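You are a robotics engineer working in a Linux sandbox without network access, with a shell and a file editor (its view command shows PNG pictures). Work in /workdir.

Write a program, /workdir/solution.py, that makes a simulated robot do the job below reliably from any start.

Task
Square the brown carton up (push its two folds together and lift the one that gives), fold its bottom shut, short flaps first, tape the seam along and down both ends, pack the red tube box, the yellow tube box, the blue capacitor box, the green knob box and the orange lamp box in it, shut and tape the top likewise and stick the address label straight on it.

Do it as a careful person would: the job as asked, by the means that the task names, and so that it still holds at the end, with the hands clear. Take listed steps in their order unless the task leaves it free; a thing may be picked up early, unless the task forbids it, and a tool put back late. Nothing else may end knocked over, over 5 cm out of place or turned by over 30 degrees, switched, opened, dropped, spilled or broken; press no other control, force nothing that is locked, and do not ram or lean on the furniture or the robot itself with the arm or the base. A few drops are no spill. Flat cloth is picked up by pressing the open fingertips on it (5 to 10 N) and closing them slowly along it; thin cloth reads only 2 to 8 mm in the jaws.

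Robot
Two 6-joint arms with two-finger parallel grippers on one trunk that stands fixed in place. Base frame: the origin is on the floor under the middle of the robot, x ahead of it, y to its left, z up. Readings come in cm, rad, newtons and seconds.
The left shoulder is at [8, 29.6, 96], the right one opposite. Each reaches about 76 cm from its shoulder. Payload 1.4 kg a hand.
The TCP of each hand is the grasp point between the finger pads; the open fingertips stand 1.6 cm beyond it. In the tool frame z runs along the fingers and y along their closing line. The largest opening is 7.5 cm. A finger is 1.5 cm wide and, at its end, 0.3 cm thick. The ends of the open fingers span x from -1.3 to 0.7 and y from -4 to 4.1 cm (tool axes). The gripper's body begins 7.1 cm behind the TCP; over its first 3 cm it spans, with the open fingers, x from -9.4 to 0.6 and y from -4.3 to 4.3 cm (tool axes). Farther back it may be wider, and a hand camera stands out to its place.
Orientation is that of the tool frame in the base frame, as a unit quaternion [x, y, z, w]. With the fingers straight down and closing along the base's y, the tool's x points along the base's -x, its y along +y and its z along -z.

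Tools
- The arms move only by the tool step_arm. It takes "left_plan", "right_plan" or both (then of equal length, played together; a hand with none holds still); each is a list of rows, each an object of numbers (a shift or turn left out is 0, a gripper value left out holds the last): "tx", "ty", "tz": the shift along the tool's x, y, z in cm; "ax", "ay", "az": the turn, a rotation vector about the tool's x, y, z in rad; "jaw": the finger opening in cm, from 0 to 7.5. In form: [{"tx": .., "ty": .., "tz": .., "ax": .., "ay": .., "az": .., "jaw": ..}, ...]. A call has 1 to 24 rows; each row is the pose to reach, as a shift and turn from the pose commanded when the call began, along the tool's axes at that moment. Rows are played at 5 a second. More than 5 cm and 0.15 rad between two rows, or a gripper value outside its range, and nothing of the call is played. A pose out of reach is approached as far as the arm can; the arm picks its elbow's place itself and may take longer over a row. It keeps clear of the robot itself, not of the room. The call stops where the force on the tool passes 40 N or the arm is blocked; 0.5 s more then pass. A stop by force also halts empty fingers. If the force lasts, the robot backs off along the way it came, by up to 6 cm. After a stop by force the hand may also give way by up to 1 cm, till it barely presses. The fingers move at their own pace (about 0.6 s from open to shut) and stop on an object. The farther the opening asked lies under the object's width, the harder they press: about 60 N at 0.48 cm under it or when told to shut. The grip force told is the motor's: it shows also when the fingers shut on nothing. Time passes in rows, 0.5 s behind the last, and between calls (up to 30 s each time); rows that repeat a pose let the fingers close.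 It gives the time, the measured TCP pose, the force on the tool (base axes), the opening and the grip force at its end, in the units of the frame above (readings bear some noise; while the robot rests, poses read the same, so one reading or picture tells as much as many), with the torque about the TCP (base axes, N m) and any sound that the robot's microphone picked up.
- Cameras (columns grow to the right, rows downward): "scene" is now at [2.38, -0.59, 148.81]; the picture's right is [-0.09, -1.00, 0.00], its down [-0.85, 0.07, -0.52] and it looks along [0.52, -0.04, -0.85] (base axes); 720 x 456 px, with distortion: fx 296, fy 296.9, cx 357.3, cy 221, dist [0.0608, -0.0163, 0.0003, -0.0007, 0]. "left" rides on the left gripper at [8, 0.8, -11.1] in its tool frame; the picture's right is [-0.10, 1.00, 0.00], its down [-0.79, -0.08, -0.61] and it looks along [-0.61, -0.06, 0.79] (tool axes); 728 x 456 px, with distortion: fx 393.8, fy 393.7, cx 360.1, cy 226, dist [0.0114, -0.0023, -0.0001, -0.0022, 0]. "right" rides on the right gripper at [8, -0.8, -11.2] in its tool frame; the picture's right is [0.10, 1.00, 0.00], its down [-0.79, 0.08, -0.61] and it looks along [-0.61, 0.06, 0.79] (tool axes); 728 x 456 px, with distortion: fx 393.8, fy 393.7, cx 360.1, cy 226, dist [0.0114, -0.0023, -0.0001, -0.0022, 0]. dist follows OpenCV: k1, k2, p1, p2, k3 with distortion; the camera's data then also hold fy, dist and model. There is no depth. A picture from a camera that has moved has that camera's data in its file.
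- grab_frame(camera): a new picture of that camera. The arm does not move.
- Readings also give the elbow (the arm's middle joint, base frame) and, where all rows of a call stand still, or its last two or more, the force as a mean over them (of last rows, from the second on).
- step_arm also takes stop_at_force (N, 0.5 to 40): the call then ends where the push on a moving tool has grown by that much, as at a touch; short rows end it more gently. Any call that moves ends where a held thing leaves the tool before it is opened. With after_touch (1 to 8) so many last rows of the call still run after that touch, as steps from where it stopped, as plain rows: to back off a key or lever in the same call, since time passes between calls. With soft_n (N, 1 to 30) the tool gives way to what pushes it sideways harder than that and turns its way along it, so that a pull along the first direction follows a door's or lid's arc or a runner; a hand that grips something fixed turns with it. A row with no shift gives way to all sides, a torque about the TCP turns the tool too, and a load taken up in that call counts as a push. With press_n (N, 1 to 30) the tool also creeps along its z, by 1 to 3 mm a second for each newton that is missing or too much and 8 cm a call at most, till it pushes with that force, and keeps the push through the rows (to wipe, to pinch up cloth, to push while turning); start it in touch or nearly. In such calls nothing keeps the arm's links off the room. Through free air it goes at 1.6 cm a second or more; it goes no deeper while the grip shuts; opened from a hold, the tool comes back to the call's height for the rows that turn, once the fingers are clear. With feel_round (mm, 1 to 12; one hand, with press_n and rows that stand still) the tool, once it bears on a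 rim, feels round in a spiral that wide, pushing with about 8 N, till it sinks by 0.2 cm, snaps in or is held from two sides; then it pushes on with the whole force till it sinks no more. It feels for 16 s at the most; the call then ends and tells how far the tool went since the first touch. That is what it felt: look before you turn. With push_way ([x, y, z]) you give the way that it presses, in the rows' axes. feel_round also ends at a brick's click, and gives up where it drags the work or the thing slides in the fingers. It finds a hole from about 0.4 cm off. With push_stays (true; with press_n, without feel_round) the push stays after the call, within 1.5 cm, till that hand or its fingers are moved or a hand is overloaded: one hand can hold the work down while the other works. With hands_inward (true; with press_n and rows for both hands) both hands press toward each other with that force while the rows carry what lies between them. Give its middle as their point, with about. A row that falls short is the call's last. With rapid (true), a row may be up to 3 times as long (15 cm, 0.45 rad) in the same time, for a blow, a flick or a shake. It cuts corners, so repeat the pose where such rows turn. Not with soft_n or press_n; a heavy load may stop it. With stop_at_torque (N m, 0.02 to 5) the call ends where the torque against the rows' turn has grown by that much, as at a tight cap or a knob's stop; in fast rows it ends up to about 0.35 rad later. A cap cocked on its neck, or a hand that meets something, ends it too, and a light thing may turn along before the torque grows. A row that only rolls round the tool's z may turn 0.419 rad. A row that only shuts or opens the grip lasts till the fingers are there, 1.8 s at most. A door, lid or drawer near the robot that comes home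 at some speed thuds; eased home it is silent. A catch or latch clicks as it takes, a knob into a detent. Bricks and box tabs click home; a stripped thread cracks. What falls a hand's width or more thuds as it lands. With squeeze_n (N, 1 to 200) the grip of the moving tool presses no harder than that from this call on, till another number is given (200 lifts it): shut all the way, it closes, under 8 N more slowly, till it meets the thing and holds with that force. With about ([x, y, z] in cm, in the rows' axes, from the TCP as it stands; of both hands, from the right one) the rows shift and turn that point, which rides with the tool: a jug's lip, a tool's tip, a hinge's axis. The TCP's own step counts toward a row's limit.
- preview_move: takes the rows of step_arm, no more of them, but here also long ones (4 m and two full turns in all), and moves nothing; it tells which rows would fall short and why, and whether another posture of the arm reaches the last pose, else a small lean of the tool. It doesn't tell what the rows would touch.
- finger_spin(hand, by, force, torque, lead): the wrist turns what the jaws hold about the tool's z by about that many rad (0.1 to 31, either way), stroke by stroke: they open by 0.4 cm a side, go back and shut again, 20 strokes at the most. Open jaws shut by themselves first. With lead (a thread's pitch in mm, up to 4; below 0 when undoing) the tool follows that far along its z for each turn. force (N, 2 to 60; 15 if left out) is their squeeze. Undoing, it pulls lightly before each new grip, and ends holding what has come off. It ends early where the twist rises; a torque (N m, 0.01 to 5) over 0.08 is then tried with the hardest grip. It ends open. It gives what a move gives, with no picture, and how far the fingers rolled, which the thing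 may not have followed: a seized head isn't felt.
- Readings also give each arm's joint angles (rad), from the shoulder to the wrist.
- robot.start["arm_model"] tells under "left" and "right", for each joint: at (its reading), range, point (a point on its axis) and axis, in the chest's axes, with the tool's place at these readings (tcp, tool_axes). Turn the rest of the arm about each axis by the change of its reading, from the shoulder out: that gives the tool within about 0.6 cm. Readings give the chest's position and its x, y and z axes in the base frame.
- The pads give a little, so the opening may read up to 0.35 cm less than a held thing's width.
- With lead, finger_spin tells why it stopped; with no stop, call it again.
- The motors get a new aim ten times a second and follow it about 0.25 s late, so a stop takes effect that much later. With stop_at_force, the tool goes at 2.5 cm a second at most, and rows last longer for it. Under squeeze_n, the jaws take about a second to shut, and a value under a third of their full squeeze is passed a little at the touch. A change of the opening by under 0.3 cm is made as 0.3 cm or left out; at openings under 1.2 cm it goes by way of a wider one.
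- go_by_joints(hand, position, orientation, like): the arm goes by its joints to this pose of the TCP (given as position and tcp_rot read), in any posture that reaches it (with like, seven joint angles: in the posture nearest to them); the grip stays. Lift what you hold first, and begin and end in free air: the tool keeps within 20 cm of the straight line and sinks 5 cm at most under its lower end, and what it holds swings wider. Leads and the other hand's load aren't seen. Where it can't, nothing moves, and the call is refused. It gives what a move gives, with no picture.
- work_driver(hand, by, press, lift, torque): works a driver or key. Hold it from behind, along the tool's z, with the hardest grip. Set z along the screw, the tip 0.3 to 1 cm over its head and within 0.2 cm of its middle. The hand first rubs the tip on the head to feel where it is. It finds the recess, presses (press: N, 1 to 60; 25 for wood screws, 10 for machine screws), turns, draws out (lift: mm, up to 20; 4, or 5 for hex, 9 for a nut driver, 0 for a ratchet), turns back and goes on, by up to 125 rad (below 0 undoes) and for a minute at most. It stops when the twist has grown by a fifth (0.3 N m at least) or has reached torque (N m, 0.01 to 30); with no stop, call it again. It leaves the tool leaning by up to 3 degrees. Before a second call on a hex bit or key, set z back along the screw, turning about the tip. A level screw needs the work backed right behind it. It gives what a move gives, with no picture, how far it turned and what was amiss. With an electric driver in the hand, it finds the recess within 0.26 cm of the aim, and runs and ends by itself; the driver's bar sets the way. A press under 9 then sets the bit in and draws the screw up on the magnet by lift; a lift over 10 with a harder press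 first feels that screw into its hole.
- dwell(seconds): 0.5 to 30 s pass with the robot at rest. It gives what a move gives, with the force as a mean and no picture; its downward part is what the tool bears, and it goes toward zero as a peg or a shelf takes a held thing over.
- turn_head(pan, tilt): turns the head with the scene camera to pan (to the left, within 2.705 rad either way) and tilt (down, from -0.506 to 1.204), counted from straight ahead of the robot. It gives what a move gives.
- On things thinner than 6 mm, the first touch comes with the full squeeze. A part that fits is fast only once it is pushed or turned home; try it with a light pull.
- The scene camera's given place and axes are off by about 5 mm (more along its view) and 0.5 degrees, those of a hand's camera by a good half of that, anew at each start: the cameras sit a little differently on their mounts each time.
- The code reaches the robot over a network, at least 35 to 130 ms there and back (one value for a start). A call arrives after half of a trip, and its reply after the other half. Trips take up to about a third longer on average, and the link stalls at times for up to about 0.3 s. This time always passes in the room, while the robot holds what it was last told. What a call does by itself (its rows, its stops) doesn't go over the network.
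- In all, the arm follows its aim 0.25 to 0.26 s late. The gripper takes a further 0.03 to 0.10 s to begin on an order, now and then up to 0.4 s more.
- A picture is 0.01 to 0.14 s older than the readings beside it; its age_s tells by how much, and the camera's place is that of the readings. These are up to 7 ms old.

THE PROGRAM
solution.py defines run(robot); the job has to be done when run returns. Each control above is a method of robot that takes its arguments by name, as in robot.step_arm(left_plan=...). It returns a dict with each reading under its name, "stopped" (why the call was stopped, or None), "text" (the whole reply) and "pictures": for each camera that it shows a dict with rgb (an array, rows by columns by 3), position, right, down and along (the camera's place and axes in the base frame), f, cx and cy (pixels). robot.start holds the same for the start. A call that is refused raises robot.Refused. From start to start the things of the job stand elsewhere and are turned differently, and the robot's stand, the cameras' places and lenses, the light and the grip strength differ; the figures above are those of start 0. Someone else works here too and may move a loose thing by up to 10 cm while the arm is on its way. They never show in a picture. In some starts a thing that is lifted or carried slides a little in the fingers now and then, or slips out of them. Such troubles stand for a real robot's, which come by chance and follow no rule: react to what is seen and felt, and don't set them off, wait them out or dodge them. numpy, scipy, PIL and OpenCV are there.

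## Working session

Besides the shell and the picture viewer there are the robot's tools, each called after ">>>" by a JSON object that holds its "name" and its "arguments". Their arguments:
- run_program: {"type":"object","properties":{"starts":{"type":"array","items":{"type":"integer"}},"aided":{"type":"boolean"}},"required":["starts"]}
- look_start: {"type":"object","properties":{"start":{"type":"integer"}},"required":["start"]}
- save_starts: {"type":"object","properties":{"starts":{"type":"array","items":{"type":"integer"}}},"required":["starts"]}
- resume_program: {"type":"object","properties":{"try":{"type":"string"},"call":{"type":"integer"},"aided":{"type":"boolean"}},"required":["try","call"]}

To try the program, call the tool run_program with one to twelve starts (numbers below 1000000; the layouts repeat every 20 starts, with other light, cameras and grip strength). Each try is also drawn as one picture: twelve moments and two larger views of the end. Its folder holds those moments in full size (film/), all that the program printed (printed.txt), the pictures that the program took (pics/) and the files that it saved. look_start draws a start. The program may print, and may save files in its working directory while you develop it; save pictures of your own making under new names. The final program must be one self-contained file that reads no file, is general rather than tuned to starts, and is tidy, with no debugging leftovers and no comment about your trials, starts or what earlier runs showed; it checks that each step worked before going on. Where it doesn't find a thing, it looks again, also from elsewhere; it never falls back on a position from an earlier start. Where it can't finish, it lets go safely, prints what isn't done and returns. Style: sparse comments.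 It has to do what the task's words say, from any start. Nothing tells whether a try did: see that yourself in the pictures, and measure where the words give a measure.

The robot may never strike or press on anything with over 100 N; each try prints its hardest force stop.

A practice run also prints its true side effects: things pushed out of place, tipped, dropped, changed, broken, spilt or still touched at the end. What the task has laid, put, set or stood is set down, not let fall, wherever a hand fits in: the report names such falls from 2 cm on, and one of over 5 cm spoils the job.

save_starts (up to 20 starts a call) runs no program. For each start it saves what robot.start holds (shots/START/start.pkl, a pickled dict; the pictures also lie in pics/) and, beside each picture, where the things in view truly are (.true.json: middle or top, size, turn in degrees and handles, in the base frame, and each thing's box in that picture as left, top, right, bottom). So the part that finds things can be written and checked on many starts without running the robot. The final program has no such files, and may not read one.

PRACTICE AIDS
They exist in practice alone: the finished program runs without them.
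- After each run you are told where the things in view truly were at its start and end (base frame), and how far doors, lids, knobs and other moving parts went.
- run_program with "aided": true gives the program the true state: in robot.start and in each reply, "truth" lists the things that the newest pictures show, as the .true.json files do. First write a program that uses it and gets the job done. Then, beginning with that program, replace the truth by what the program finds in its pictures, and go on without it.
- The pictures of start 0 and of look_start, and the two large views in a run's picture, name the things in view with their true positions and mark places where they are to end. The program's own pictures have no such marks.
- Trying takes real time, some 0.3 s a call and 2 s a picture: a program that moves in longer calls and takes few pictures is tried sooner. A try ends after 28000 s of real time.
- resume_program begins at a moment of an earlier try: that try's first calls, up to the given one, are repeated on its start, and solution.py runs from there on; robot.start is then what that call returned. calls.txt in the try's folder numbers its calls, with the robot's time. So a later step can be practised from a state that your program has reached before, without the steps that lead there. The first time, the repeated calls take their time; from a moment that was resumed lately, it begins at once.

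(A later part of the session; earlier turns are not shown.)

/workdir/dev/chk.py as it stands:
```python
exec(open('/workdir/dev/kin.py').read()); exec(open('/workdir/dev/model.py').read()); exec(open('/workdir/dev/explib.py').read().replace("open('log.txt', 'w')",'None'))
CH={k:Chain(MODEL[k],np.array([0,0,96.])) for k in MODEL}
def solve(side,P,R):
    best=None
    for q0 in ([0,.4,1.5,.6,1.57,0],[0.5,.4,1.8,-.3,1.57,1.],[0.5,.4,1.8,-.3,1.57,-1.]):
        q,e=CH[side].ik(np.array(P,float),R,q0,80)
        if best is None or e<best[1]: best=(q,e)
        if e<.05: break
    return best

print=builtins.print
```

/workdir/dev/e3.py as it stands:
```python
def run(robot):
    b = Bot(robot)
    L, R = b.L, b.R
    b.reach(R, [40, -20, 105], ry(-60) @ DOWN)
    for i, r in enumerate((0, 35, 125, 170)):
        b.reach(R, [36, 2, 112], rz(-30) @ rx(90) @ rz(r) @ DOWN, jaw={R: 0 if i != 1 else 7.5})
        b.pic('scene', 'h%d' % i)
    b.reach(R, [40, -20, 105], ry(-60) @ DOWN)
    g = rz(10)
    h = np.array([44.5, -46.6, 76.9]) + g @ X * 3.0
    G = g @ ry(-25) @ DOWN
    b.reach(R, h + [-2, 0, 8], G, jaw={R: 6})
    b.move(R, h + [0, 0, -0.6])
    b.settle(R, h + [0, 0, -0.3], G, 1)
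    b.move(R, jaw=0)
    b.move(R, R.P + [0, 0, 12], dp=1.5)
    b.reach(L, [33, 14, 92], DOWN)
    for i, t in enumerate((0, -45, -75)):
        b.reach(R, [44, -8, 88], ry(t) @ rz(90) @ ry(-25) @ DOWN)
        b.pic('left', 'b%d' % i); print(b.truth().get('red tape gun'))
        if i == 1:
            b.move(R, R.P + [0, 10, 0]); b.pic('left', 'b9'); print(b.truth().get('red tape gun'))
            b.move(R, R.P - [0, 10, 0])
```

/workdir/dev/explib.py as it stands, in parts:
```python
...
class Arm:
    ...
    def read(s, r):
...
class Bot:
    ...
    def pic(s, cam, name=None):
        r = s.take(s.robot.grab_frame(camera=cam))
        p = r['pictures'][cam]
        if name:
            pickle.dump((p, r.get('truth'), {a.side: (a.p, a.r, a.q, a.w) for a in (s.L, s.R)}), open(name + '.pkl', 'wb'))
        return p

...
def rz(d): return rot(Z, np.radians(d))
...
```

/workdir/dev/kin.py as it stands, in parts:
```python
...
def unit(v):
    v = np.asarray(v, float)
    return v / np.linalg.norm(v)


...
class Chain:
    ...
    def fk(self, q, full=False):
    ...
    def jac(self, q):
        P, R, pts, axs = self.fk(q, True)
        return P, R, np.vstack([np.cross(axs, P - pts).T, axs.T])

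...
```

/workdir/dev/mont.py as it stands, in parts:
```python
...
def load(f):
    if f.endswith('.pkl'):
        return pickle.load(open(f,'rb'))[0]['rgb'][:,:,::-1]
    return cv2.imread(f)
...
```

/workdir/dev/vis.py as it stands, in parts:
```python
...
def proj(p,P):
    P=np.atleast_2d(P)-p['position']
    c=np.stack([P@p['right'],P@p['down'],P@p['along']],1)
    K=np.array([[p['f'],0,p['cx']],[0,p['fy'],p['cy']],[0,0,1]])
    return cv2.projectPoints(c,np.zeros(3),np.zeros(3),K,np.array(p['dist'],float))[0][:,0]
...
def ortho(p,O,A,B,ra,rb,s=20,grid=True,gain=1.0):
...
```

```bash
cd /workdir; cat > tmp/v1.py <<'E'
exec(open('/workdir/dev/vis.py').read())
rec=pickle.load(open('runs/009_start10/rec.pkl','rb'))
ims=[cv2.resize(r[7]['rgb'][:,:,::-1],(364,228),interpolation=cv2.INTER_AREA) for r in rec[:-1][::3][:16]]
cv2.imwrite('tmp/a.png',np.vstack([np.hstack(ims[i:i+4]) for i in range(0,16,4)]))
E
python3 tmp/v1.py; cat runs/009_start10/printed.txt | tail -5; python3 -c "
import json,glob
f=glob.glob('shots/10/pics/*scene*.true.json')[0]
t=json.load(open(f))
t=t['things'] if isinstance(t,dict) else t
for x in t: print(x['name'],x.get('centre'),x.get('yaw'),x.get('pivot'))
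"
```

```text
brown carton [49.0, -0.7, 74.2] -90.0 None
red tube box [36.5, 17.1, 76.0] -71.0 None
brown carton inside None -90.0 None
yellow tube box [49.8, 18.7, 76.0] -156.0 None
blue capacitor box [56.7, 34.2, 75.5] 75.0 None
green knob box [59.4, 24.4, 75.6] -100.0 None
orange lamp box [38.5, -36.7, 75.5] -170.0 None
address label [68.5, 20.8, 81.5] -90.0 None
brown carton back bottom flap [39.6, -17.7, 75.2] None [43.9, -17.7, 75.2]
brown carton front bottom flap [39.6, -0.7, 74.2] None [43.9, -0.7, 74.2]
brown carton left bottom flap [40.0, 2.8, 74.9] None [44.3, 2.8, 74.9]
brown carton back wall [49.0, -17.7, 75.2] None [49.0, -29.7, 75.0]
brown carton left wall [49.0, 2.8, 74.9] None [49.0, -5.7, 75.0]
brown carton back top flap [58.4, -17.7, 75.2] None [54.1, -17.7, 75.2]
brown carton left top flap [58.0, 2.8, 74.9] None [53.7, 2.8, 74.9]
brown carton front top flap [58.4, -0.7, 74.2] None [54.1, -0.7, 74.2]
```

View /workdir/tmp/a.png

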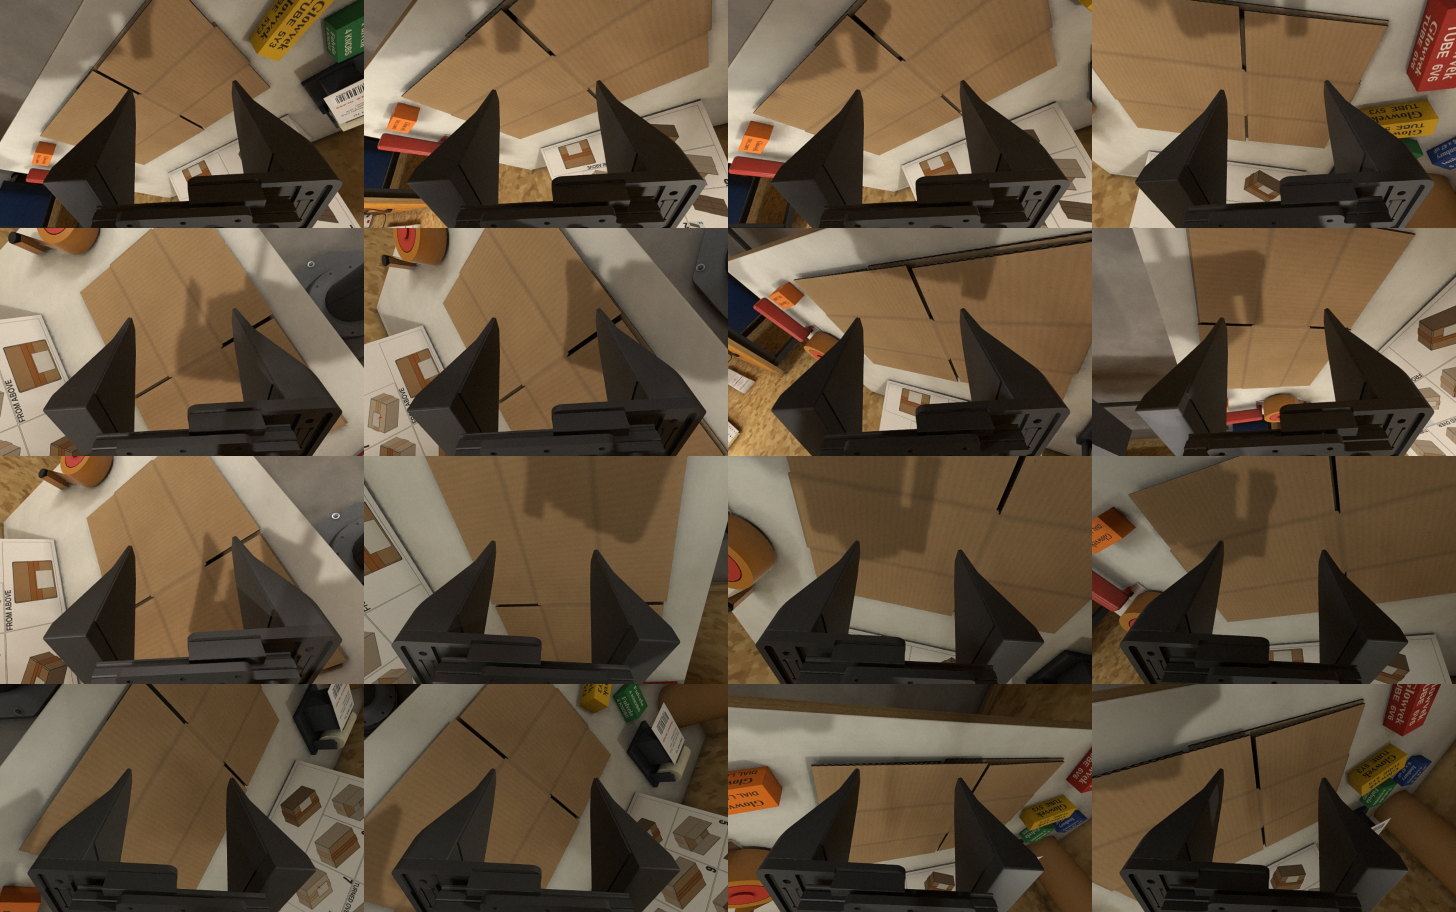

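```bash
cd /workdir; cat > dev/fit2.py <<'E'
exec(open('/workdir/dev/vis.py').read())
from scipy.ndimage import map_coordinates, gaussian_filter
from scipy.optimize import least_squares
cx,cy=49,-0.7
def seg(a,b,inward,kind,n=16):
    a,b=np.array(a,float),np.array(b,float)
    return [(a+(b-a)*t,unit(b-a),np.array(inward,float),kind) for t in (np.arange(n)+.5)/n]
M=[]
M+=seg([cx-13,cy+12,74.7],[cx+13,cy+12,74.7],[0,-1,0],0)
M+=seg([cx-13,cy-29,75.3],[cx+13,cy-29,75.3],[0,1,0],0)
for s in (1,-1):
    M+=seg([cx+s*13.55,cy+11.5,74.35],[cx+s*13.55,cy-4.5,74.35],[-s,0,0],0,10)
    M+=seg([cx+s*13.55,cy-5.5,75.3],[cx+s*13.55,cy-28.5,75.3],[-s,0,0],0,14)
    M+=seg([cx+s*5.5,cy-5,75.3],[cx+s*13,cy-5,75.3],[0,1,0],1,8)
PT=np.array([m[0] for m in M]); TG=np.array([m[1] for m in M]); IN=np.array([m[2] for m in M]); KD=np.array([m[3] for m in M])
def moved(p,x):
    Q=Rot.from_rotvec(x[3:]).as_matrix()
    q=dict(p); q['position']=np.array(p['position'])+x[:3]
    for k in('right','down','along'): q[k]=Q@np.array(p[k])
    return q
def fmask(recs):
    st=np.array([r[7]['rgb'].astype(np.float32).mean(2) for r in recs])
    m=(np.percentile(st,60,axis=0)<np.percentile(st,60,axis=0)[:150].mean()*0.55)
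    return cv2.dilate(m.astype(np.uint8),np.ones((9,9)))
def fit(p,mask,tcp):
    im=gaussian_filter(p['rgb'].astype(np.float32),(0.8,0.8,0))
    lum=im.mean(2); br=(im[...,0]-im[...,2])/(im.sum(2)+30)
    def score(x):
        q=moved(p,x); a=proj(q,PT+IN*0.7); b=proj(q,PT-IN*0.7)
        ok=((PT-q['position'])@q['along']>5)&(a.min(1)>2)&(b.min(1)>2)&(a[:,0]<725)&(b[:,0]<725)&(a[:,1]<453)&(b[:,1]<453)&(KD==0)
        a,b=a[ok].astype(int),b[ok].astype(int)
        v=(mask[a[:,1],a[:,0]]==0)&(mask[b[:,1],b[:,0]]==0)
        return np.clip(br[a[v,1],a[v,0]]-br[b[v,1],b[v,0]],-.08,.08).sum()
    rng=np.random.default_rng(0)
    cand=[]
    for _ in range(1500):
        w=rng.normal(0,0.05,3); t=rng.normal(0,0.4,3)
        x=np.r_[t+np.cross(w,p['position']-tcp),w]; cand.append((score(x),x))
    cand.sort(key=lambda c:-c[0]); x=cand[0][1]
    for rad in (16,10,6,4,4):
        q=moved(p,x); u=proj(q,PT); t=proj(q,PT+TG*0.1)-u; n=np.c_[-t[:,1],t[:,0]]; n/=np.linalg.norm(n,axis=1)[:,None]
        n*=np.sign(((proj(q,PT+IN*0.1)-u)*n).sum(1))[:,None]
        s=np.arange(-rad-4,rad+4.1,.5)
        G=u[:,None]+s[None,:,None]*n[:,None]
        ok=((PT-q['position'])@q['along']>5)&(G.min((1,2))>1)&(G[...,0].max(1)<726)&(G[...,1].max(1)<454)
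        ok&=map_coordinates(mask,[G[...,1],G[...,0]],order=0).max(1)==0
        B=map_coordinates(br,[G[...,1],G[...,0]],order=1); Lm=map_coordinates(lum,[G[...,1],G[...,0]],order=1)
        rb=(B*Lm)
        d=(rb[:,10:-6]-rb[:,6:-10])
        dk=-(Lm[:,8:-8]*2-Lm[:,:-16]-Lm[:,16:])/Lm.mean(1)[:,None]*10
        d=np.where(KD[:,None]==0,d,dk); i=d.argmax(1); ok&=d.max(1)>3
        tgt=u+s[8:-8][i][:,None]*n
        def res(x):
            return np.r_[((proj(moved(p,x),PT[ok])-tgt[ok])*n[ok]).sum(1),x[:3]*0.1,x[3:]*2]
        r=least_squares(res,x,loss='soft_l1',f_scale=1.0); x=r.x
    cov=np.linalg.inv(r.jac.T@r.jac)
    return x,ok.sum(),np.median(np.abs(r.fun[:-6])),np.sqrt(np.diag(cov))
if __name__=='__main__':
  out={}
  for st in (10,30,50):
    rec=pickle.load(open(f'runs/009_start{st}/rec.pkl','rb'))[:-1]
    out[st]=[]
    for side in('left','right'):
        rs=[r for r in rec if r[0]==side]; mask=fmask(rs); ims=[]
        for r in rs:
            p=r[7]; x,n,e,sd=fit(p,mask,r[3])
            dp=x[:3]+np.cross(x[3:],r[3]-p['position'])
            out[st].append((side,r[1],r[2],r[3],r[4],x,n,e,sd,dp,np.array(p['position'])))
            im=np.ascontiguousarray(p['rgb'][:,:,::-1]).copy()
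            for u in proj(moved(p,x),PT):
                if abs(u).max()<2000: cv2.circle(im,tuple(int(v) for v in u),4,(0,0,255),-1)
            ims.append(cv2.resize(im,(291,182),interpolation=cv2.INTER_AREA))
        cv2.imwrite(f'tmp/f{st}{side}.png',np.vstack([np.hstack(ims[i:i+5]) for i in range(0,25,5)]))
  pickle.dump(out,open('dev/cal.pkl','wb'))
E
time python3 dev/fit2.py; python3 - <<'E'
import pickle,numpy as np
np.set_printoptions(precision=1,suppress=True,linewidth=170)
out=pickle.load(open('/workdir/dev/cal.pkl','rb'))
for o in out[10]:
    side,qc,q,p,r,x,n,e,sd,dp,cp=o
    if n>25 and sd[:3].max()<0.4: print(side[0],n,'%.1f'%e,'dTCP',dp,'rot base',np.degrees(x[3:]),'rot tool',np.degrees(r.T@x[3:]),'q',q)
E
```

```text
l 69 1.3 dTCP [-0.6 -1.1  0.2] rot base [-0.3 -3.9  0.4] rot tool [-2.2 -3.2 -0. ] q [ 0.6  0.4  1.6  0.9  1.6 -0.1]
l 70 1.1 dTCP [-0.8 -1.2  0.3] rot base [-0.1 -3.8  0.2] rot tool [-2.5 -2.9  0.1] q [ 0.6  0.4  1.6  0.8  1.6 -0.2]
l 57 0.5 dTCP [-0.7 -0.5  0.8] rot base [-0.4 -3.4 -1. ] rot tool [-1.8 -2.9  1. ] q [ 0.7  0.3  1.9  0.8  1.7 -0.1]
l 59 0.5 dTCP [-0.  -0.6  0.8] rot base [-0.8 -2.9 -0.5] rot tool [-0.6 -2.9  0.8] q [0.8 0.6 1.6 0.7 1.6 0.2]
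l 69 0.5 dTCP [ 0.  -0.9  0.5] rot base [-1.  -3.6 -1.3] rot tool [-0.3 -3.6  1.5] q [0.8 0.6 1.5 0.8 1.6 0.3]
l 61 0.5 dTCP [ 0.1 -0.7  0.6] rot base [-1.  -3.3 -0.7] rot tool [-0.1 -3.4  1. ] q [0.8 0.6 1.3 0.9 1.6 0.4]
l 64 0.6 dTCP [ 0.  -0.8  0.6] rot base [-1.  -2.8 -0.4] rot tool [-0.6 -2.9  0.4] q [0.8 0.7 1.3 0.9 1.7 0.2]
l 57 0.4 dTCP [-0.  -0.7  0.4] rot base [-2.  -2.9 -0.9] rot tool [-0.1 -3.6  0.5] q [0.9 0.7 1.3 0.8 1.8 0.2]
l 51 0.4 dTCP [ 0.2 -1.1  0.2] rot base [-1.6 -3.5 -1.3] rot tool [ 1.  -3.7  1.6] q [1.  0.7 1.5 0.7 1.7 0.6]
l 58 0.6 dTCP [-0.7 -0.6  0.3] rot base [-0.5 -4.  -1.9] rot tool [ 1.5 -3.6  2.2] q [0.7 0.6 1.4 1.  1.6 0.9]
l 63 0.9 dTCP [-0.1 -1.3  0.9] rot base [-1.4 -2.5 -0.1] rot tool [ 2.6 -1.  -0.1] q [1.  0.6 1.4 1.  1.7 1.6]
l 51 1.0 dTCP [ 0.3 -1.1  1.5] rot base [-0.7 -1.7 -0.5] rot tool [ 1.7 -0.1  0.8] q [0.8 0.7 1.1 1.1 1.5 1.8]
l 47 1.5 dTCP [ 0.  -1.1  0.5] rot base [ 0.5 -3.2  0.4] rot tool [ 1.  -2.8  1.1] q [0.6 0.8 1.2 0.9 1.1 1.2]
l 38 0.5 dTCP [-0.6 -0.3 -0.3] rot base [-1.1 -5.3 -0.5] rot tool [ 3.2 -0.4  4.4] q [0.5 0.9 1.4 0.3 0.9 1.8]
l 35 0.4 dTCP [ 0.2 -0.  -1.2] rot base [-2.9 -4.7 -0.3] rot tool [4.5 0.1 3.3] q [0.6 0.6 1.8 0.2 1.  1.6]
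l 49 0.8 dTCP [ 0.  -0.6  1.1] rot base [-0.2 -2.6  0.5] rot tool [ 1.8 -1.5  1.2] q [ 0.7  0.5  2.1 -0.1  1.2  1.5]
l 60 0.9 dTCP [ 0.  -0.5 -0.5] rot base [-2.1 -4.9  0.9] rot tool [ 4.3 -2.7  1.7] q [0.6 0.1 2.1 0.3 1.2 1.3]
l 65 1.1 dTCP [-0.5 -1.   0.3] rot base [-0.4 -4.2  0.7] rot tool [-0.4 -4.   1.4] q [0.6 0.5 1.9 0.4 1.2 0.5]
l 69 0.8 dTCP [-0.4 -0.9 -0.6] rot base [-0.2 -4.6 -0.6] rot tool [-2.3 -3.5  2. ] q [ 0.4  0.5  1.4  1.2  1.2 -0.1]
l 34 0.1 dTCP [-0.3 -0.1  0.3] rot base [ 0.8 -3.8 -1.7] rot tool [-3.1 -1.4  2.6] q [ 0.4  0.7  1.4  1.1  1.2 -0.4]
l 45 0.4 dTCP [-0.4 -0.9  0.3] rot base [ 0.1 -3.9 -0.5] rot tool [-3.5 -1.1  1.4] q [ 0.5  0.6  1.5  0.9  1.4 -0.7]
l 55 1.0 dTCP [-1.5 -1.   0.2] rot base [-3.1 -2.2 -1.4] rot tool [-0.8 -3.6 -1.8] q [1.2 0.7 1.6 1.1 2.4 0.1]
l 36 0.6 dTCP [-0.1 -0.4 -0.3] rot base [ 0.8 -4.2 -1.1] rot tool [ 0.6 -1.7  4. ] q [0.3 0.7 1.6 0.5 0.6 1.6]
l 54 0.5 dTCP [ 0.  -0.5  0. ] rot base [-0.2 -3.6  0.5] rot tool [ 2.2 -0.8  2.9] q [ 0.3  0.6  2.6 -1.   0.7  1.6]
r 39 0.6 dTCP [-0.1 -0.9  0.2] rot base [-0.6  2.1 -5.5] rot tool [-1.6  1.5  5.5] q [ 0.1  0.3  1.6  1.2  1.6 -1. ]
r 34 0.3 dTCP [-0.3 -0.5 -0.2] rot base [-0.7  1.2 -5.4] rot tool [-1.3  2.1  5. ] q [ 0.4  0.6  1.5  0.9  1.7 -1. ]
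r 37 0.3 dTCP [-0.3 -0.8 -0.1] rot base [-1.8  2.6 -5.2] rot tool [-1.2  1.5  5.8] q [ 0.3  0.8  1.1  1.2  1.3 -1.2]
r 28 0.1 dTCP [-1.1 -0.2 -0.1] rot base [-1.6 -1.2 -6.1] rot tool [ 1.9 -0.1  6.1] q [0.4 0.8 1.1 1.2 1.7 0.3]
r 56 1.0 dTCP [-0.4 -0.2  0. ] rot base [-1.1 -0.6 -5.5] rot tool [2.1 1.  5.1] q [0.8 0.9 1.  1.3 1.9 0.5]
r 36 0.5 dTCP [ 0.2 -0.3 -0.2] rot base [-2.3  1.  -5.5] rot tool [2.9 0.6 5.2] q [0.5 0.6 1.4 1.1 1.7 0.8]
r 43 0.5 dTCP [ 0.3 -0.4 -0.2] rot base [-1.6  2.1 -5.9] rot tool [3.4 0.2 5.5] q [0.6 0.5 1.7 0.7 1.7 1.1]
r 31 0.1 dTCP [ 0.3  0.5 -0.5] rot base [-1.2  5.3 -4.5] rot tool [ 2.4 -0.8  6.6] q [-0.   0.4  2.   0.5  0.9  0.9]
r 44 0.4 dTCP [ 0.2 -0.4  0.3] rot base [ 0.1  6.7 -3.2] rot tool [1.7 1.6 7.1] q [-0.   0.5  2.1  0.3  0.7  0.5]
r 43 0.3 dTCP [ 1.1 -0.7  0.3] rot base [-0.3  7.9 -2.6] rot tool [2.7 2.1 7.6] q [0.1 0.6 1.6 0.8 0.7 0.9]
r 47 0.6 dTCP [ 0.3 -0.6  0.1] rot base [-0.5  4.8 -3.7] rot tool [-0.2  3.6  4.9] q [ 0.1  0.5  1.8  0.7  1.3 -0.2]
r 48 0.9 dTCP [-0.3 -0.6  0.3] rot base [-0.6  3.9 -3.9] rot tool [0.9 2.8 4.7] q [0.1 0.  2.4 0.5 1.3 0. ]
r 59 0.4 dTCP [-0.1 -0.8 -0. ] rot base [ 1.   0.5 -4.9] rot tool [0.4 1.8 4.6] q [0.6 0.1 2.2 0.6 1.9 0.1]
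r 57 0.9 dTCP [-0.1 -0.8  0.2] rot base [-0.2  0.9 -4.3] rot tool [1.  1.9 3.8] q [0.6 0.1 2.2 0.7 1.9 0.2]
r 33 1.2 dTCP [ 0.  -0.9 -0.6] rot base [ 0.1  3.3 -3.4] rot tool [ 1.9 -0.4  4.3] q [ 0.5  0.4  2.1 -0.   1.4  1.6]
r 51 0.9 dTCP [ 0.7 -0.3 -0.4] rot base [ 0.1 -2.8 -4.5] rot tool [2.2 1.7 4.5] q [1.1 0.6 1.8 1.  2.3 0.4]
r 37 0.5 dTCP [ 0.3  0.3 -0.2] rot base [-1.7 -3.  -4. ] rot tool [1.5 3.1 3.9] q [ 0.9  0.7  1.5  1.2  2.3 -0.2]
r 38 0.2 dTCP [ 0.5 -1.1  0.3] rot base [ 0.5 -0.9 -4. ] rot tool [-0.6  1.8  3.7] q [ 0.9  0.9  1.1  1.3  2.3 -0.4]/workdir/dev/fit2.py:50: RuntimeWarning: invalid value encountered in divide
  dk=-(Lm[:,8:-8]*2-Lm[:,:-16]-Lm[:,16:])/Lm.mean(1)[:,None]*10

real	0m45.719s
user	0m45.202s
sys	0m0.692s
```

```bash
cd /workdir; sed -i 's/return x,ok.sum(),np.median(np.abs(r.fun\[:-6\])),np.sqrt(np.diag(cov))/return x,ok.sum(),np.median(np.abs(r.fun[:-6])),cov/' dev/fit2.py; python3 dev/fit2.py 2>/dev/null; cat > dev/fit3.py <<'E'
exec(open('/workdir/dev/vis.py').read())
from scipy.optimize import least_squares
out=pickle.load(open('dev/cal.pkl','rb'))
def gt(ch,q):
    P,R,pts,axs=ch.fk(q,True)
    coms=[(1,(pts[1]+pts[2])/2,1.4),(2,(pts[2]+pts[3])/2,1.0),(3,(pts[3]+pts[4])/2,.45),(4,pts[5],.35),(5,P-11*R[:,2]-2*R[:,0],.75)]
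    t=np.zeros(6)
    for k,c,m in coms:
        for i in range(k+1): t[i]+=np.dot(np.cross(c-pts[i],[0,0,-9.81*m]),axs[i])/100
    return t
for st in (10,30,50):
  rec=pickle.load(open(f'runs/009_start{st}/rec.pkl','rb'))[:-1]
  for side in('left','right'):
    ch=CH[side]
    D=[o for o in out[st] if o[0]==side and o[6]>25 and o[7]<1.6]
    G=[gt(ch,o[2]) for o in D]
    Ws=[np.linalg.cholesky(np.linalg.inv(o[8]*16+np.diag([.01]*3+[1e-5]*3))).T for o in D]
    Js=[ch.jac(o[2])[2] for o in D]
    def res(w,mode,raw=False):
        r=[];rr=[]
        for o,g,W,J in zip(D,G,Ws,Js):
            dq=w[:6].copy()
            if 'g' in mode: dq+=w[18:24]*g
            if 'b' in mode: dq+=w[24:30]*np.tanh(g/0.15)
            if 'd' in mode: dq+=w[30:36]*np.sign(o[1]-o[2])
            tw=J@dq; R=o[4]
            if 't' in mode: tw=tw+np.r_[R@w[6:9],R@w[9:12]]
            if 'w' in mode: tw=tw+np.r_[w[12:15]+np.cross(w[15:18],o[3]-[45,0,80]),w[15:18]]
            pred=np.r_[tw[:3]+np.cross(tw[3:],o[10]-o[3]),tw[3:]]
            e=o[5]-pred; r.append(W@e); rr.append(np.r_[e[:3]+np.cross(e[3:],o[3]-o[10]),np.degrees(e[3:])])
        if raw: return np.array(rr)
        pr=np.r_[[1/.05]*6,[1/.5]*3,[1/.05]*3,[1/.5]*3,[1/.03]*3,[1/.004]*3,[1/.03]*3,[1/.02]*6,[1/.01]*6]
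        return np.r_[np.concatenate(r),w*pr]
    for mode in ('','t','tw','tg','tgb','tgbd','twgbd'):
        r=least_squares(res,np.zeros(36),args=(mode,),loss='soft_l1'); w=r.x
        rr=res(w,mode,True)
        print(st,side[0],len(D),mode.ljust(6),'cost %.0f'%r.cost,'med',np.median(np.abs(rr),0),'off',np.degrees(w[:6]).round(1),*(['t',w[6:9].round(1),np.degrees(w[9:12]).round(1)] if mode=='t' else []))
    print('     t',w[6:9].round(1),np.degrees(w[9:12]).round(1),'w',w[12:15].round(1),np.degrees(w[15:18]).round(1),'g',np.degrees(w[18:24]).round(2),'b',np.degrees(w[24:30]).round(1),'d',np.degrees(w[30:]).round(1))
E
python3 dev/fit3.py
```

```text
10 l 25        cost 87 med [0.29 0.27 0.31 0.3  0.53 0.44] off [ 1.2 -1.7  1.7 -2.9  1.6 -0.1]
10 l 25 t      cost 62 med [0.36 0.26 0.22 0.27 0.58 0.41] off [ 1.2 -1.1  1.8 -3.4  1.7  0.4] t [ 0.1 -0.3 -0.4] [ 0.1 -0.4  0.3]
10 l 25 tw     cost 51 med [0.25 0.27 0.24 0.22 0.41 0.54] off [ 1.1 -0.3  0.3 -2.7  2.1 -0.4]
10 l 25 tg     cost 59 med [0.32 0.27 0.25 0.33 0.6  0.46] off [ 1.1 -2.2  2.6 -3.3  1.7  0.4]
10 l 25 tgb    cost 58 med [0.31 0.29 0.25 0.3  0.61 0.5 ] off [ 1.2 -1.9  2.2 -3.1  1.7  0.4]
10 l 25 tgbd   cost 50 med [0.3  0.25 0.27 0.41 0.61 0.45] off [ 1.2 -1.4  1.7 -3.3  1.7  0.4]
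10 l 25 twgbd  cost 39 med [0.23 0.18 0.23 0.43 0.38 0.58] off [ 1.3 -1.5  0.4 -2.3  2.1 -0.3]
     t [ 0.  -0.3 -0.3] [-0.4  0.   0.9] w [-0.4  0.1 -0.2] [-1.3  0.1  1.2] g [-0.    0.1  -0.02  0.47  1.37  0.05] b [ 0.  -0.2  0.1 -0.  -0.1  0.3] d [-0.2 -0.  -0.  -0.1 -0.2 -0.2]
10 r 25        cost 86 med [0.44 0.41 0.18 0.25 0.61 0.54] off [-0.5  0.8 -1.2  2.4  1.   4.8]
10 r 25 t      cost 71 med [0.34 0.38 0.17 0.46 0.65 0.57] off [-0.5  0.8 -1.1  2.2  0.5  2.3] t [-0.1  0.  -0.1] [0.6 0.3 2.5]
10 r 25 tw     cost 50 med [0.28 0.29 0.15 0.52 0.61 0.72] off [-0.5  0.2  0.7  0.9  0.8  3.5]
10 r 25 tg     cost 64 med [0.25 0.37 0.2  0.39 0.54 0.62] off [-0.6  1.2 -0.7  2.4  0.6  2.3]
10 r 25 tgb    cost 62 med [0.27 0.35 0.21 0.34 0.56 0.62] off [-0.7  1.2 -0.6  2.5  0.6  2.3]
10 r 25 tgbd   cost 61 med [0.28 0.34 0.18 0.34 0.59 0.54] off [-0.7  1.3 -0.7  2.4  0.5  2.3]
10 r 25 twgbd  cost 46 med [0.26 0.24 0.14 0.38 0.62 0.64] off [-0.6  1.1 -0.   0.9  0.7  3.4]
     t [ 0.2  0.2 -0.3] [ 0.3 -0.3  2.4] w [ 0.2 -0.   0.3] [-0.2  0.7  1.3] g [ 0.   -0.04  0.03  0.   -0.98  0.04] b [ 0.   0.2 -0.   0.1  0.2  0.5] d [-0.1 -0.  -0.  -0.1 -0.1 -0. ]
30 l 25        cost 84 med [0.47 0.18 0.3  0.42 0.76 0.49] off [ 1.1 -1.1  1.6 -3.4  2.   0.4]
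30 l 25 t      cost 69 med [0.44 0.22 0.19 0.35 0.54 0.49] off [ 1.2 -1.1  1.8 -3.4  1.9  0.1] t [-0.2  0.   0.1] [ 0.2 -0.6 -0.3]
30 l 25 tw     cost 54 med [0.3  0.18 0.28 0.3  0.34 0.4 ] off [ 1.1 -0.  -0.1 -2.4  2.1 -0.9]
30 l 25 tg     cost 65 med [0.4  0.22 0.2  0.4  0.49 0.47] off [ 1.2 -2.2  2.5 -3.3  1.8  0.1]
30 l 25 tgb    cost 64 med [0.43 0.23 0.2  0.37 0.54 0.49] off [ 1.2 -1.8  2.2 -3.3  1.9  0.1]
30 l 25 tgbd   cost 57 med [0.41 0.2  0.26 0.34 0.7  0.52] off [ 1.2 -1.4  1.9 -3.4  1.9  0.1]
30 l 25 twgbd  cost 41 med [0.28 0.19 0.29 0.45 0.3  0.45] off [ 1.4 -1.1  0.4 -1.9  2.1 -0.8]
     t [-0.3  0.2  0.1] [-0.2 -0.1  0.2] w [-0.4  0.  -0.2] [-1.2 -0.3  1.6] g [-0.    0.11 -0.13  0.08  1.    0.11] b [-0.  -0.2  0.1  0.1  0.1  0.4] d [-0.2 -0.1  0.  -0.1 -0.1 -0.2]
30 r 26        cost 89 med [0.32 0.24 0.21 0.51 0.58 0.45] off [-0.4  1.8 -1.7  2.   1.3  5. ]
30 r 26 t      cost 61 med [0.32 0.28 0.14 0.35 0.65 0.42] off [-0.4  0.8 -1.   2.   0.7  2.6] t [-0.4  0.   0.4] [ 0.7 -0.1  2.4]
30 r 26 tw     cost 35 med [0.22 0.14 0.1  0.23 0.4  0.51] off [-0.5  0.4  0.6  1.   0.9  3.9]
30 r 26 tg     cost 52 med [0.21 0.29 0.13 0.26 0.42 0.41] off [-0.5  1.5 -0.7  2.3  0.8  2.6]
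30 r 26 tgb    cost 50 med [0.2  0.28 0.14 0.25 0.52 0.45] off [-0.5  1.5 -0.7  2.5  0.7  2.6]
30 r 26 tgbd   cost 49 med [0.21 0.3  0.14 0.22 0.48 0.53] off [-0.6  1.6 -0.9  2.4  0.7  2.6]
30 r 26 twgbd  cost 30 med [0.2  0.16 0.1  0.23 0.4  0.45] off [-0.5  1.2  0.1  1.1  0.8  3.9]
     t [-0.   0.2  0.1] [ 0.4 -0.6  2.2] w [0.3 0.1 0.4] [0.  0.4 1.4] g [-0.   -0.04  0.01  0.09 -0.94  0.06] b [-0.   0.2  0.  -0.   0.2  0.6] d [-0.1 -0.  -0.  -0.1 -0.  -0. ]
50 l 24        cost 88 med [0.43 0.28 0.33 0.21 0.87 0.47] off [ 1.1 -1.2  1.1 -2.9  2.1  0.4]
50 l 24 t      cost 60 med [0.34 0.23 0.29 0.39 0.53 0.55] off [ 1.2 -0.9  1.4 -3.3  1.8  0.4] t [-0.1 -0.1 -0.1] [-0.2 -0.9 -0. ]
50 l 24 tw     cost 49 med [0.26 0.26 0.33 0.34 0.46 0.48] off [ 1.2 -0.  -0.  -2.6  2.1 -0.5]
50 l 24 tg     cost 58 med [0.34 0.25 0.3  0.44 0.46 0.5 ] off [ 1.2 -2.1  2.1 -3.3  1.8  0.4]
50 l 24 tgb    cost 57 med [0.33 0.25 0.3  0.4  0.5  0.5 ] off [ 1.2 -1.8  1.8 -3.2  1.8  0.4]
50 l 24 tgbd   cost 48 med [0.33 0.28 0.32 0.42 0.61 0.5 ] off [ 1.2 -1.3  1.4 -3.4  1.8  0.4]
50 l 24 twgbd  cost 36 med [0.21 0.2  0.32 0.46 0.42 0.58] off [ 1.3 -1.5  0.2 -2.4  2.1 -0.5]
     t [-0.2  0.  -0. ] [-0.6 -0.4  0.5] w [-0.4  0.  -0.2] [-1.1 -0.1  1.5] g [-0.    0.12  0.01  0.34  1.45 -0.1 ] b [ 0.  -0.2  0.   0.  -0.  -0.1] d [-0.2 -0.1 -0.  -0.1 -0.1 -0.3]
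50 r 26        cost 82 med [0.38 0.3  0.2  0.37 0.68 0.55] off [-0.4  1.3 -1.6  2.2  1.1  4.5]
50 r 26 t      cost 62 med [0.39 0.27 0.23 0.24 0.82 0.41] off [-0.4  0.8 -1.   1.9  0.7  2.4] t [-0.3  0.   0.1] [0.6 0.1 2.2]
50 r 26 tw     cost 38 med [0.25 0.15 0.11 0.18 0.45 0.52] off [-0.5  0.4  0.8  0.9  0.8  3.6]
50 r 26 tg     cost 53 med [0.24 0.31 0.17 0.22 0.72 0.43] off [-0.5  1.3 -0.6  2.4  0.8  2.3]
50 r 26 tgb    cost 50 med [0.26 0.29 0.16 0.26 0.63 0.42] off [-0.5  1.3 -0.7  2.5  0.7  2.3]
50 r 26 tgbd   cost 48 med [0.27 0.32 0.18 0.22 0.68 0.39] off [-0.6  1.3 -0.8  2.4  0.6  2.3]
50 r 26 twgbd  cost 32 med [0.24 0.15 0.1  0.33 0.35 0.46] off [-0.5  1.2  0.   1.   0.8  3.5]
     t [ 0.   0.2 -0.1] [ 0.3 -0.3  2.1] w [0.4 0.1 0.6] [0.  0.2 1.3] g [ 0.   -0.03  0.02  0.22 -0.74  0.04] b [-0.   0.2  0.   0.   0.3  0.5] d [-0.1 -0.   0.  -0.1 -0.1 -0. ]
```

```bash
cd /workdir
cat > tmp/v2.py <<'E'
exec(open('/workdir/dev/vis.py').read())
import json
ims=[]
for s in range(20):
    st=pickle.load(open(f'shots/{s}/start.pkl','rb'))
    p=st['pictures']['scene']
    im=ortho(p,[0,0,74],[0,-1,0],[1,0,0],(-62,62),(10,90),s=3,grid=False,gain=1.3)
    T={}
    for f in glob.glob(f'shots/{s}/pics/*.true.json'):
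        t=json.load(open(f)); t=t['things'] if isinstance(t,dict) else t
        for x in t: T[x['name']]=x
    px=lambda x,y:(int((-y+62)*3),int((90-x)*3))
    for n,x in T.items():
        if 'size' in x and 'centre' in x and 'carton' not in n:
            R=rz(x['yaw']); c=np.array(x['centre'])
            pts=[px(*(c+R@[a*x['size'][0]/2,b*x['size'][1]/2,0])[:2]) for a,b in((1,1),(1,-1),(-1,-1),(-1,1))]
            cv2.polylines(im,[np.array(pts)],True,(255,255,0),1)
    for x in(30,50,70):
        for y in(-40,-20,0,20,40): cv2.circle(im,px(x,y),2,(0,0,255),-1)
    cv2.putText(im,str(s),(3,15),0,.6,(0,255,255),2)
    ims.append(im)
    m=st['arm_model']['left']; P=np.array(m['point'])
    print(s,T['brown carton']['centre'][:2],T['brown carton']['yaw'],'label',T.get('address label',{}).get('centre'),T.get('address label',{}).get('yaw'),'gun',T.get('red tape gun',{}).get('centre'),T.get('red tape gun',{}).get('yaw'),'L1 %.2f L2 %.2f'%(np.linalg.norm(P[3]-P[1]),np.linalg.norm(P[4]-P[3])),P[0],np.round(st['chest position'],1))
cv2.imwrite('tmp/a.png',np.vstack([np.hstack(ims[i:i+4]) for i in range(0,20,4)]))
E
python3 tmp/v2.py
```

```text
0 [46.7, -2.5] -66.0 label [66.3, 22.7, 81.5] -113.0 gun [53.4, -43.3, 76.9] 10.0 L1 26.40 L2 25.23 [ 6.   30.   -4.09] [ 0. -0. 96.]
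1 [41.3, -6.8] -101.0 label [62.4, 16.6, 81.5] -81.0 gun None None L1 26.40 L2 25.22 [ 6.   30.   -4.09] [ 0.  0. 96.]
2 [46.0, -6.7] -81.0 label [75.3, 12.4, 81.5] -79.0 gun None None L1 26.40 L2 25.22 [ 6.   30.   -4.09] [-0.  0. 96.]
3 [41.1, 4.6] -90.0 label [65.6, 25.6, 81.5] -108.0 gun [53.4, -38.3, 76.9] 10.0 L1 26.40 L2 25.22 [ 6.   30.   -4.09] [-0. -0. 96.]
4 [42.2, 0.0] -80.0 label [64.6, 17.5, 81.5] -59.0 gun [43.4, -43.3, 76.9] 10.0 L1 26.40 L2 25.22 [ 6.   30.   -4.09] [-0.  0. 96.]
5 [42.5, -5.5] -101.0 label [61.7, 16.6, 81.5] -75.0 gun None None L1 26.40 L2 25.22 [ 6.   30.   -4.09] [ 0. -0. 96.]
6 [45.8, 0.7] -105.0 label [69.3, 23.1, 81.5] -86.0 gun None None L1 26.40 L2 25.22 [ 6.   30.   -4.09] [-0. -0. 96.]
7 [39.8, -6.1] -4.0 label [62.3, 16.4, 81.5] -95.0 gun None None L1 26.40 L2 25.22 [ 6.   30.   -4.09] [-0. -0. 96.]
8 [27.7, -4.7] -96.0 label [52.5, 18.1, 81.5] -98.0 gun None None L1 26.40 L2 25.22 [ 6.   30.   -4.09] [ 0. -0. 96.]
9 [44.0, -0.7] -81.0 label [69.5, 18.6, 81.5] -98.0 gun [53.4, -43.3, 76.9] 10.0 L1 26.40 L2 25.23 [ 6.   30.   -4.09] [-0. -0. 96.]
10 [49.0, -0.7] -90.0 label [68.5, 20.8, 81.5] -90.0 gun None None L1 26.40 L2 25.23 [ 6.   30.   -4.09] [-0. -0. 96.]
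11 [44.1, 3.9] -89.0 label [69.2, 28.0, 81.5] -92.0 gun None None L1 26.40 L2 25.22 [ 6.   30.   -4.09] [-0.  0. 96.]
12 [44.0, -5.7] -90.0 label [63.5, 15.8, 81.5] -90.0 gun [48.4, -48.3, 76.9] 10.0 L1 26.40 L2 25.22 [ 6.   30.   -4.09] [ 0. -0. 96.]
13 [37.8, -2.9] -84.0 label [59.5, 25.1, 81.5] -115.0 gun None None L1 26.40 L2 25.23 [ 6.   30.   -4.09] [-0. -0. 96.]
14 [44.0, -5.7] -90.0 label [63.5, 15.8, 81.5] -90.0 gun None None L1 26.40 L2 25.23 [ 6.   30.   -4.09] [ 0.  0. 96.]
15 [31.9, -5.7] -96.0 label [53.4, 13.5, 81.5] -76.0 gun None None L1 26.40 L2 25.23 [ 6.   30.   -4.09] [ 0.  0. 96.]
16 [39.0, 9.3] -90.0 label [58.5, 30.8, 81.5] -90.0 gun None None L1 26.40 L2 25.23 [ 6.   30.   -4.09] [ 0.  0. 96.]
17 [47.6, -5.8] -96.0 label [66.6, 14.7, 81.5] -78.0 gun None None L1 26.40 L2 25.22 [ 6.   30.   -4.09] [ 0. -0. 96.]
18 [49.3, 1.7] -90.0 label [68.5, 20.8, 81.5] -90.0 gun None None L1 26.40 L2 25.23 [ 6.   30.   -4.09] [ 0. -0. 96.]
19 [51.4, 0.6] -106.0 label [68.3, 29.6, 81.5] -89.0 gun [53.4, -38.3, 76.9] 10.0 L1 26.40 L2 25.22 [ 6.   30.   -4.09] [-0. -0. 96.]
```

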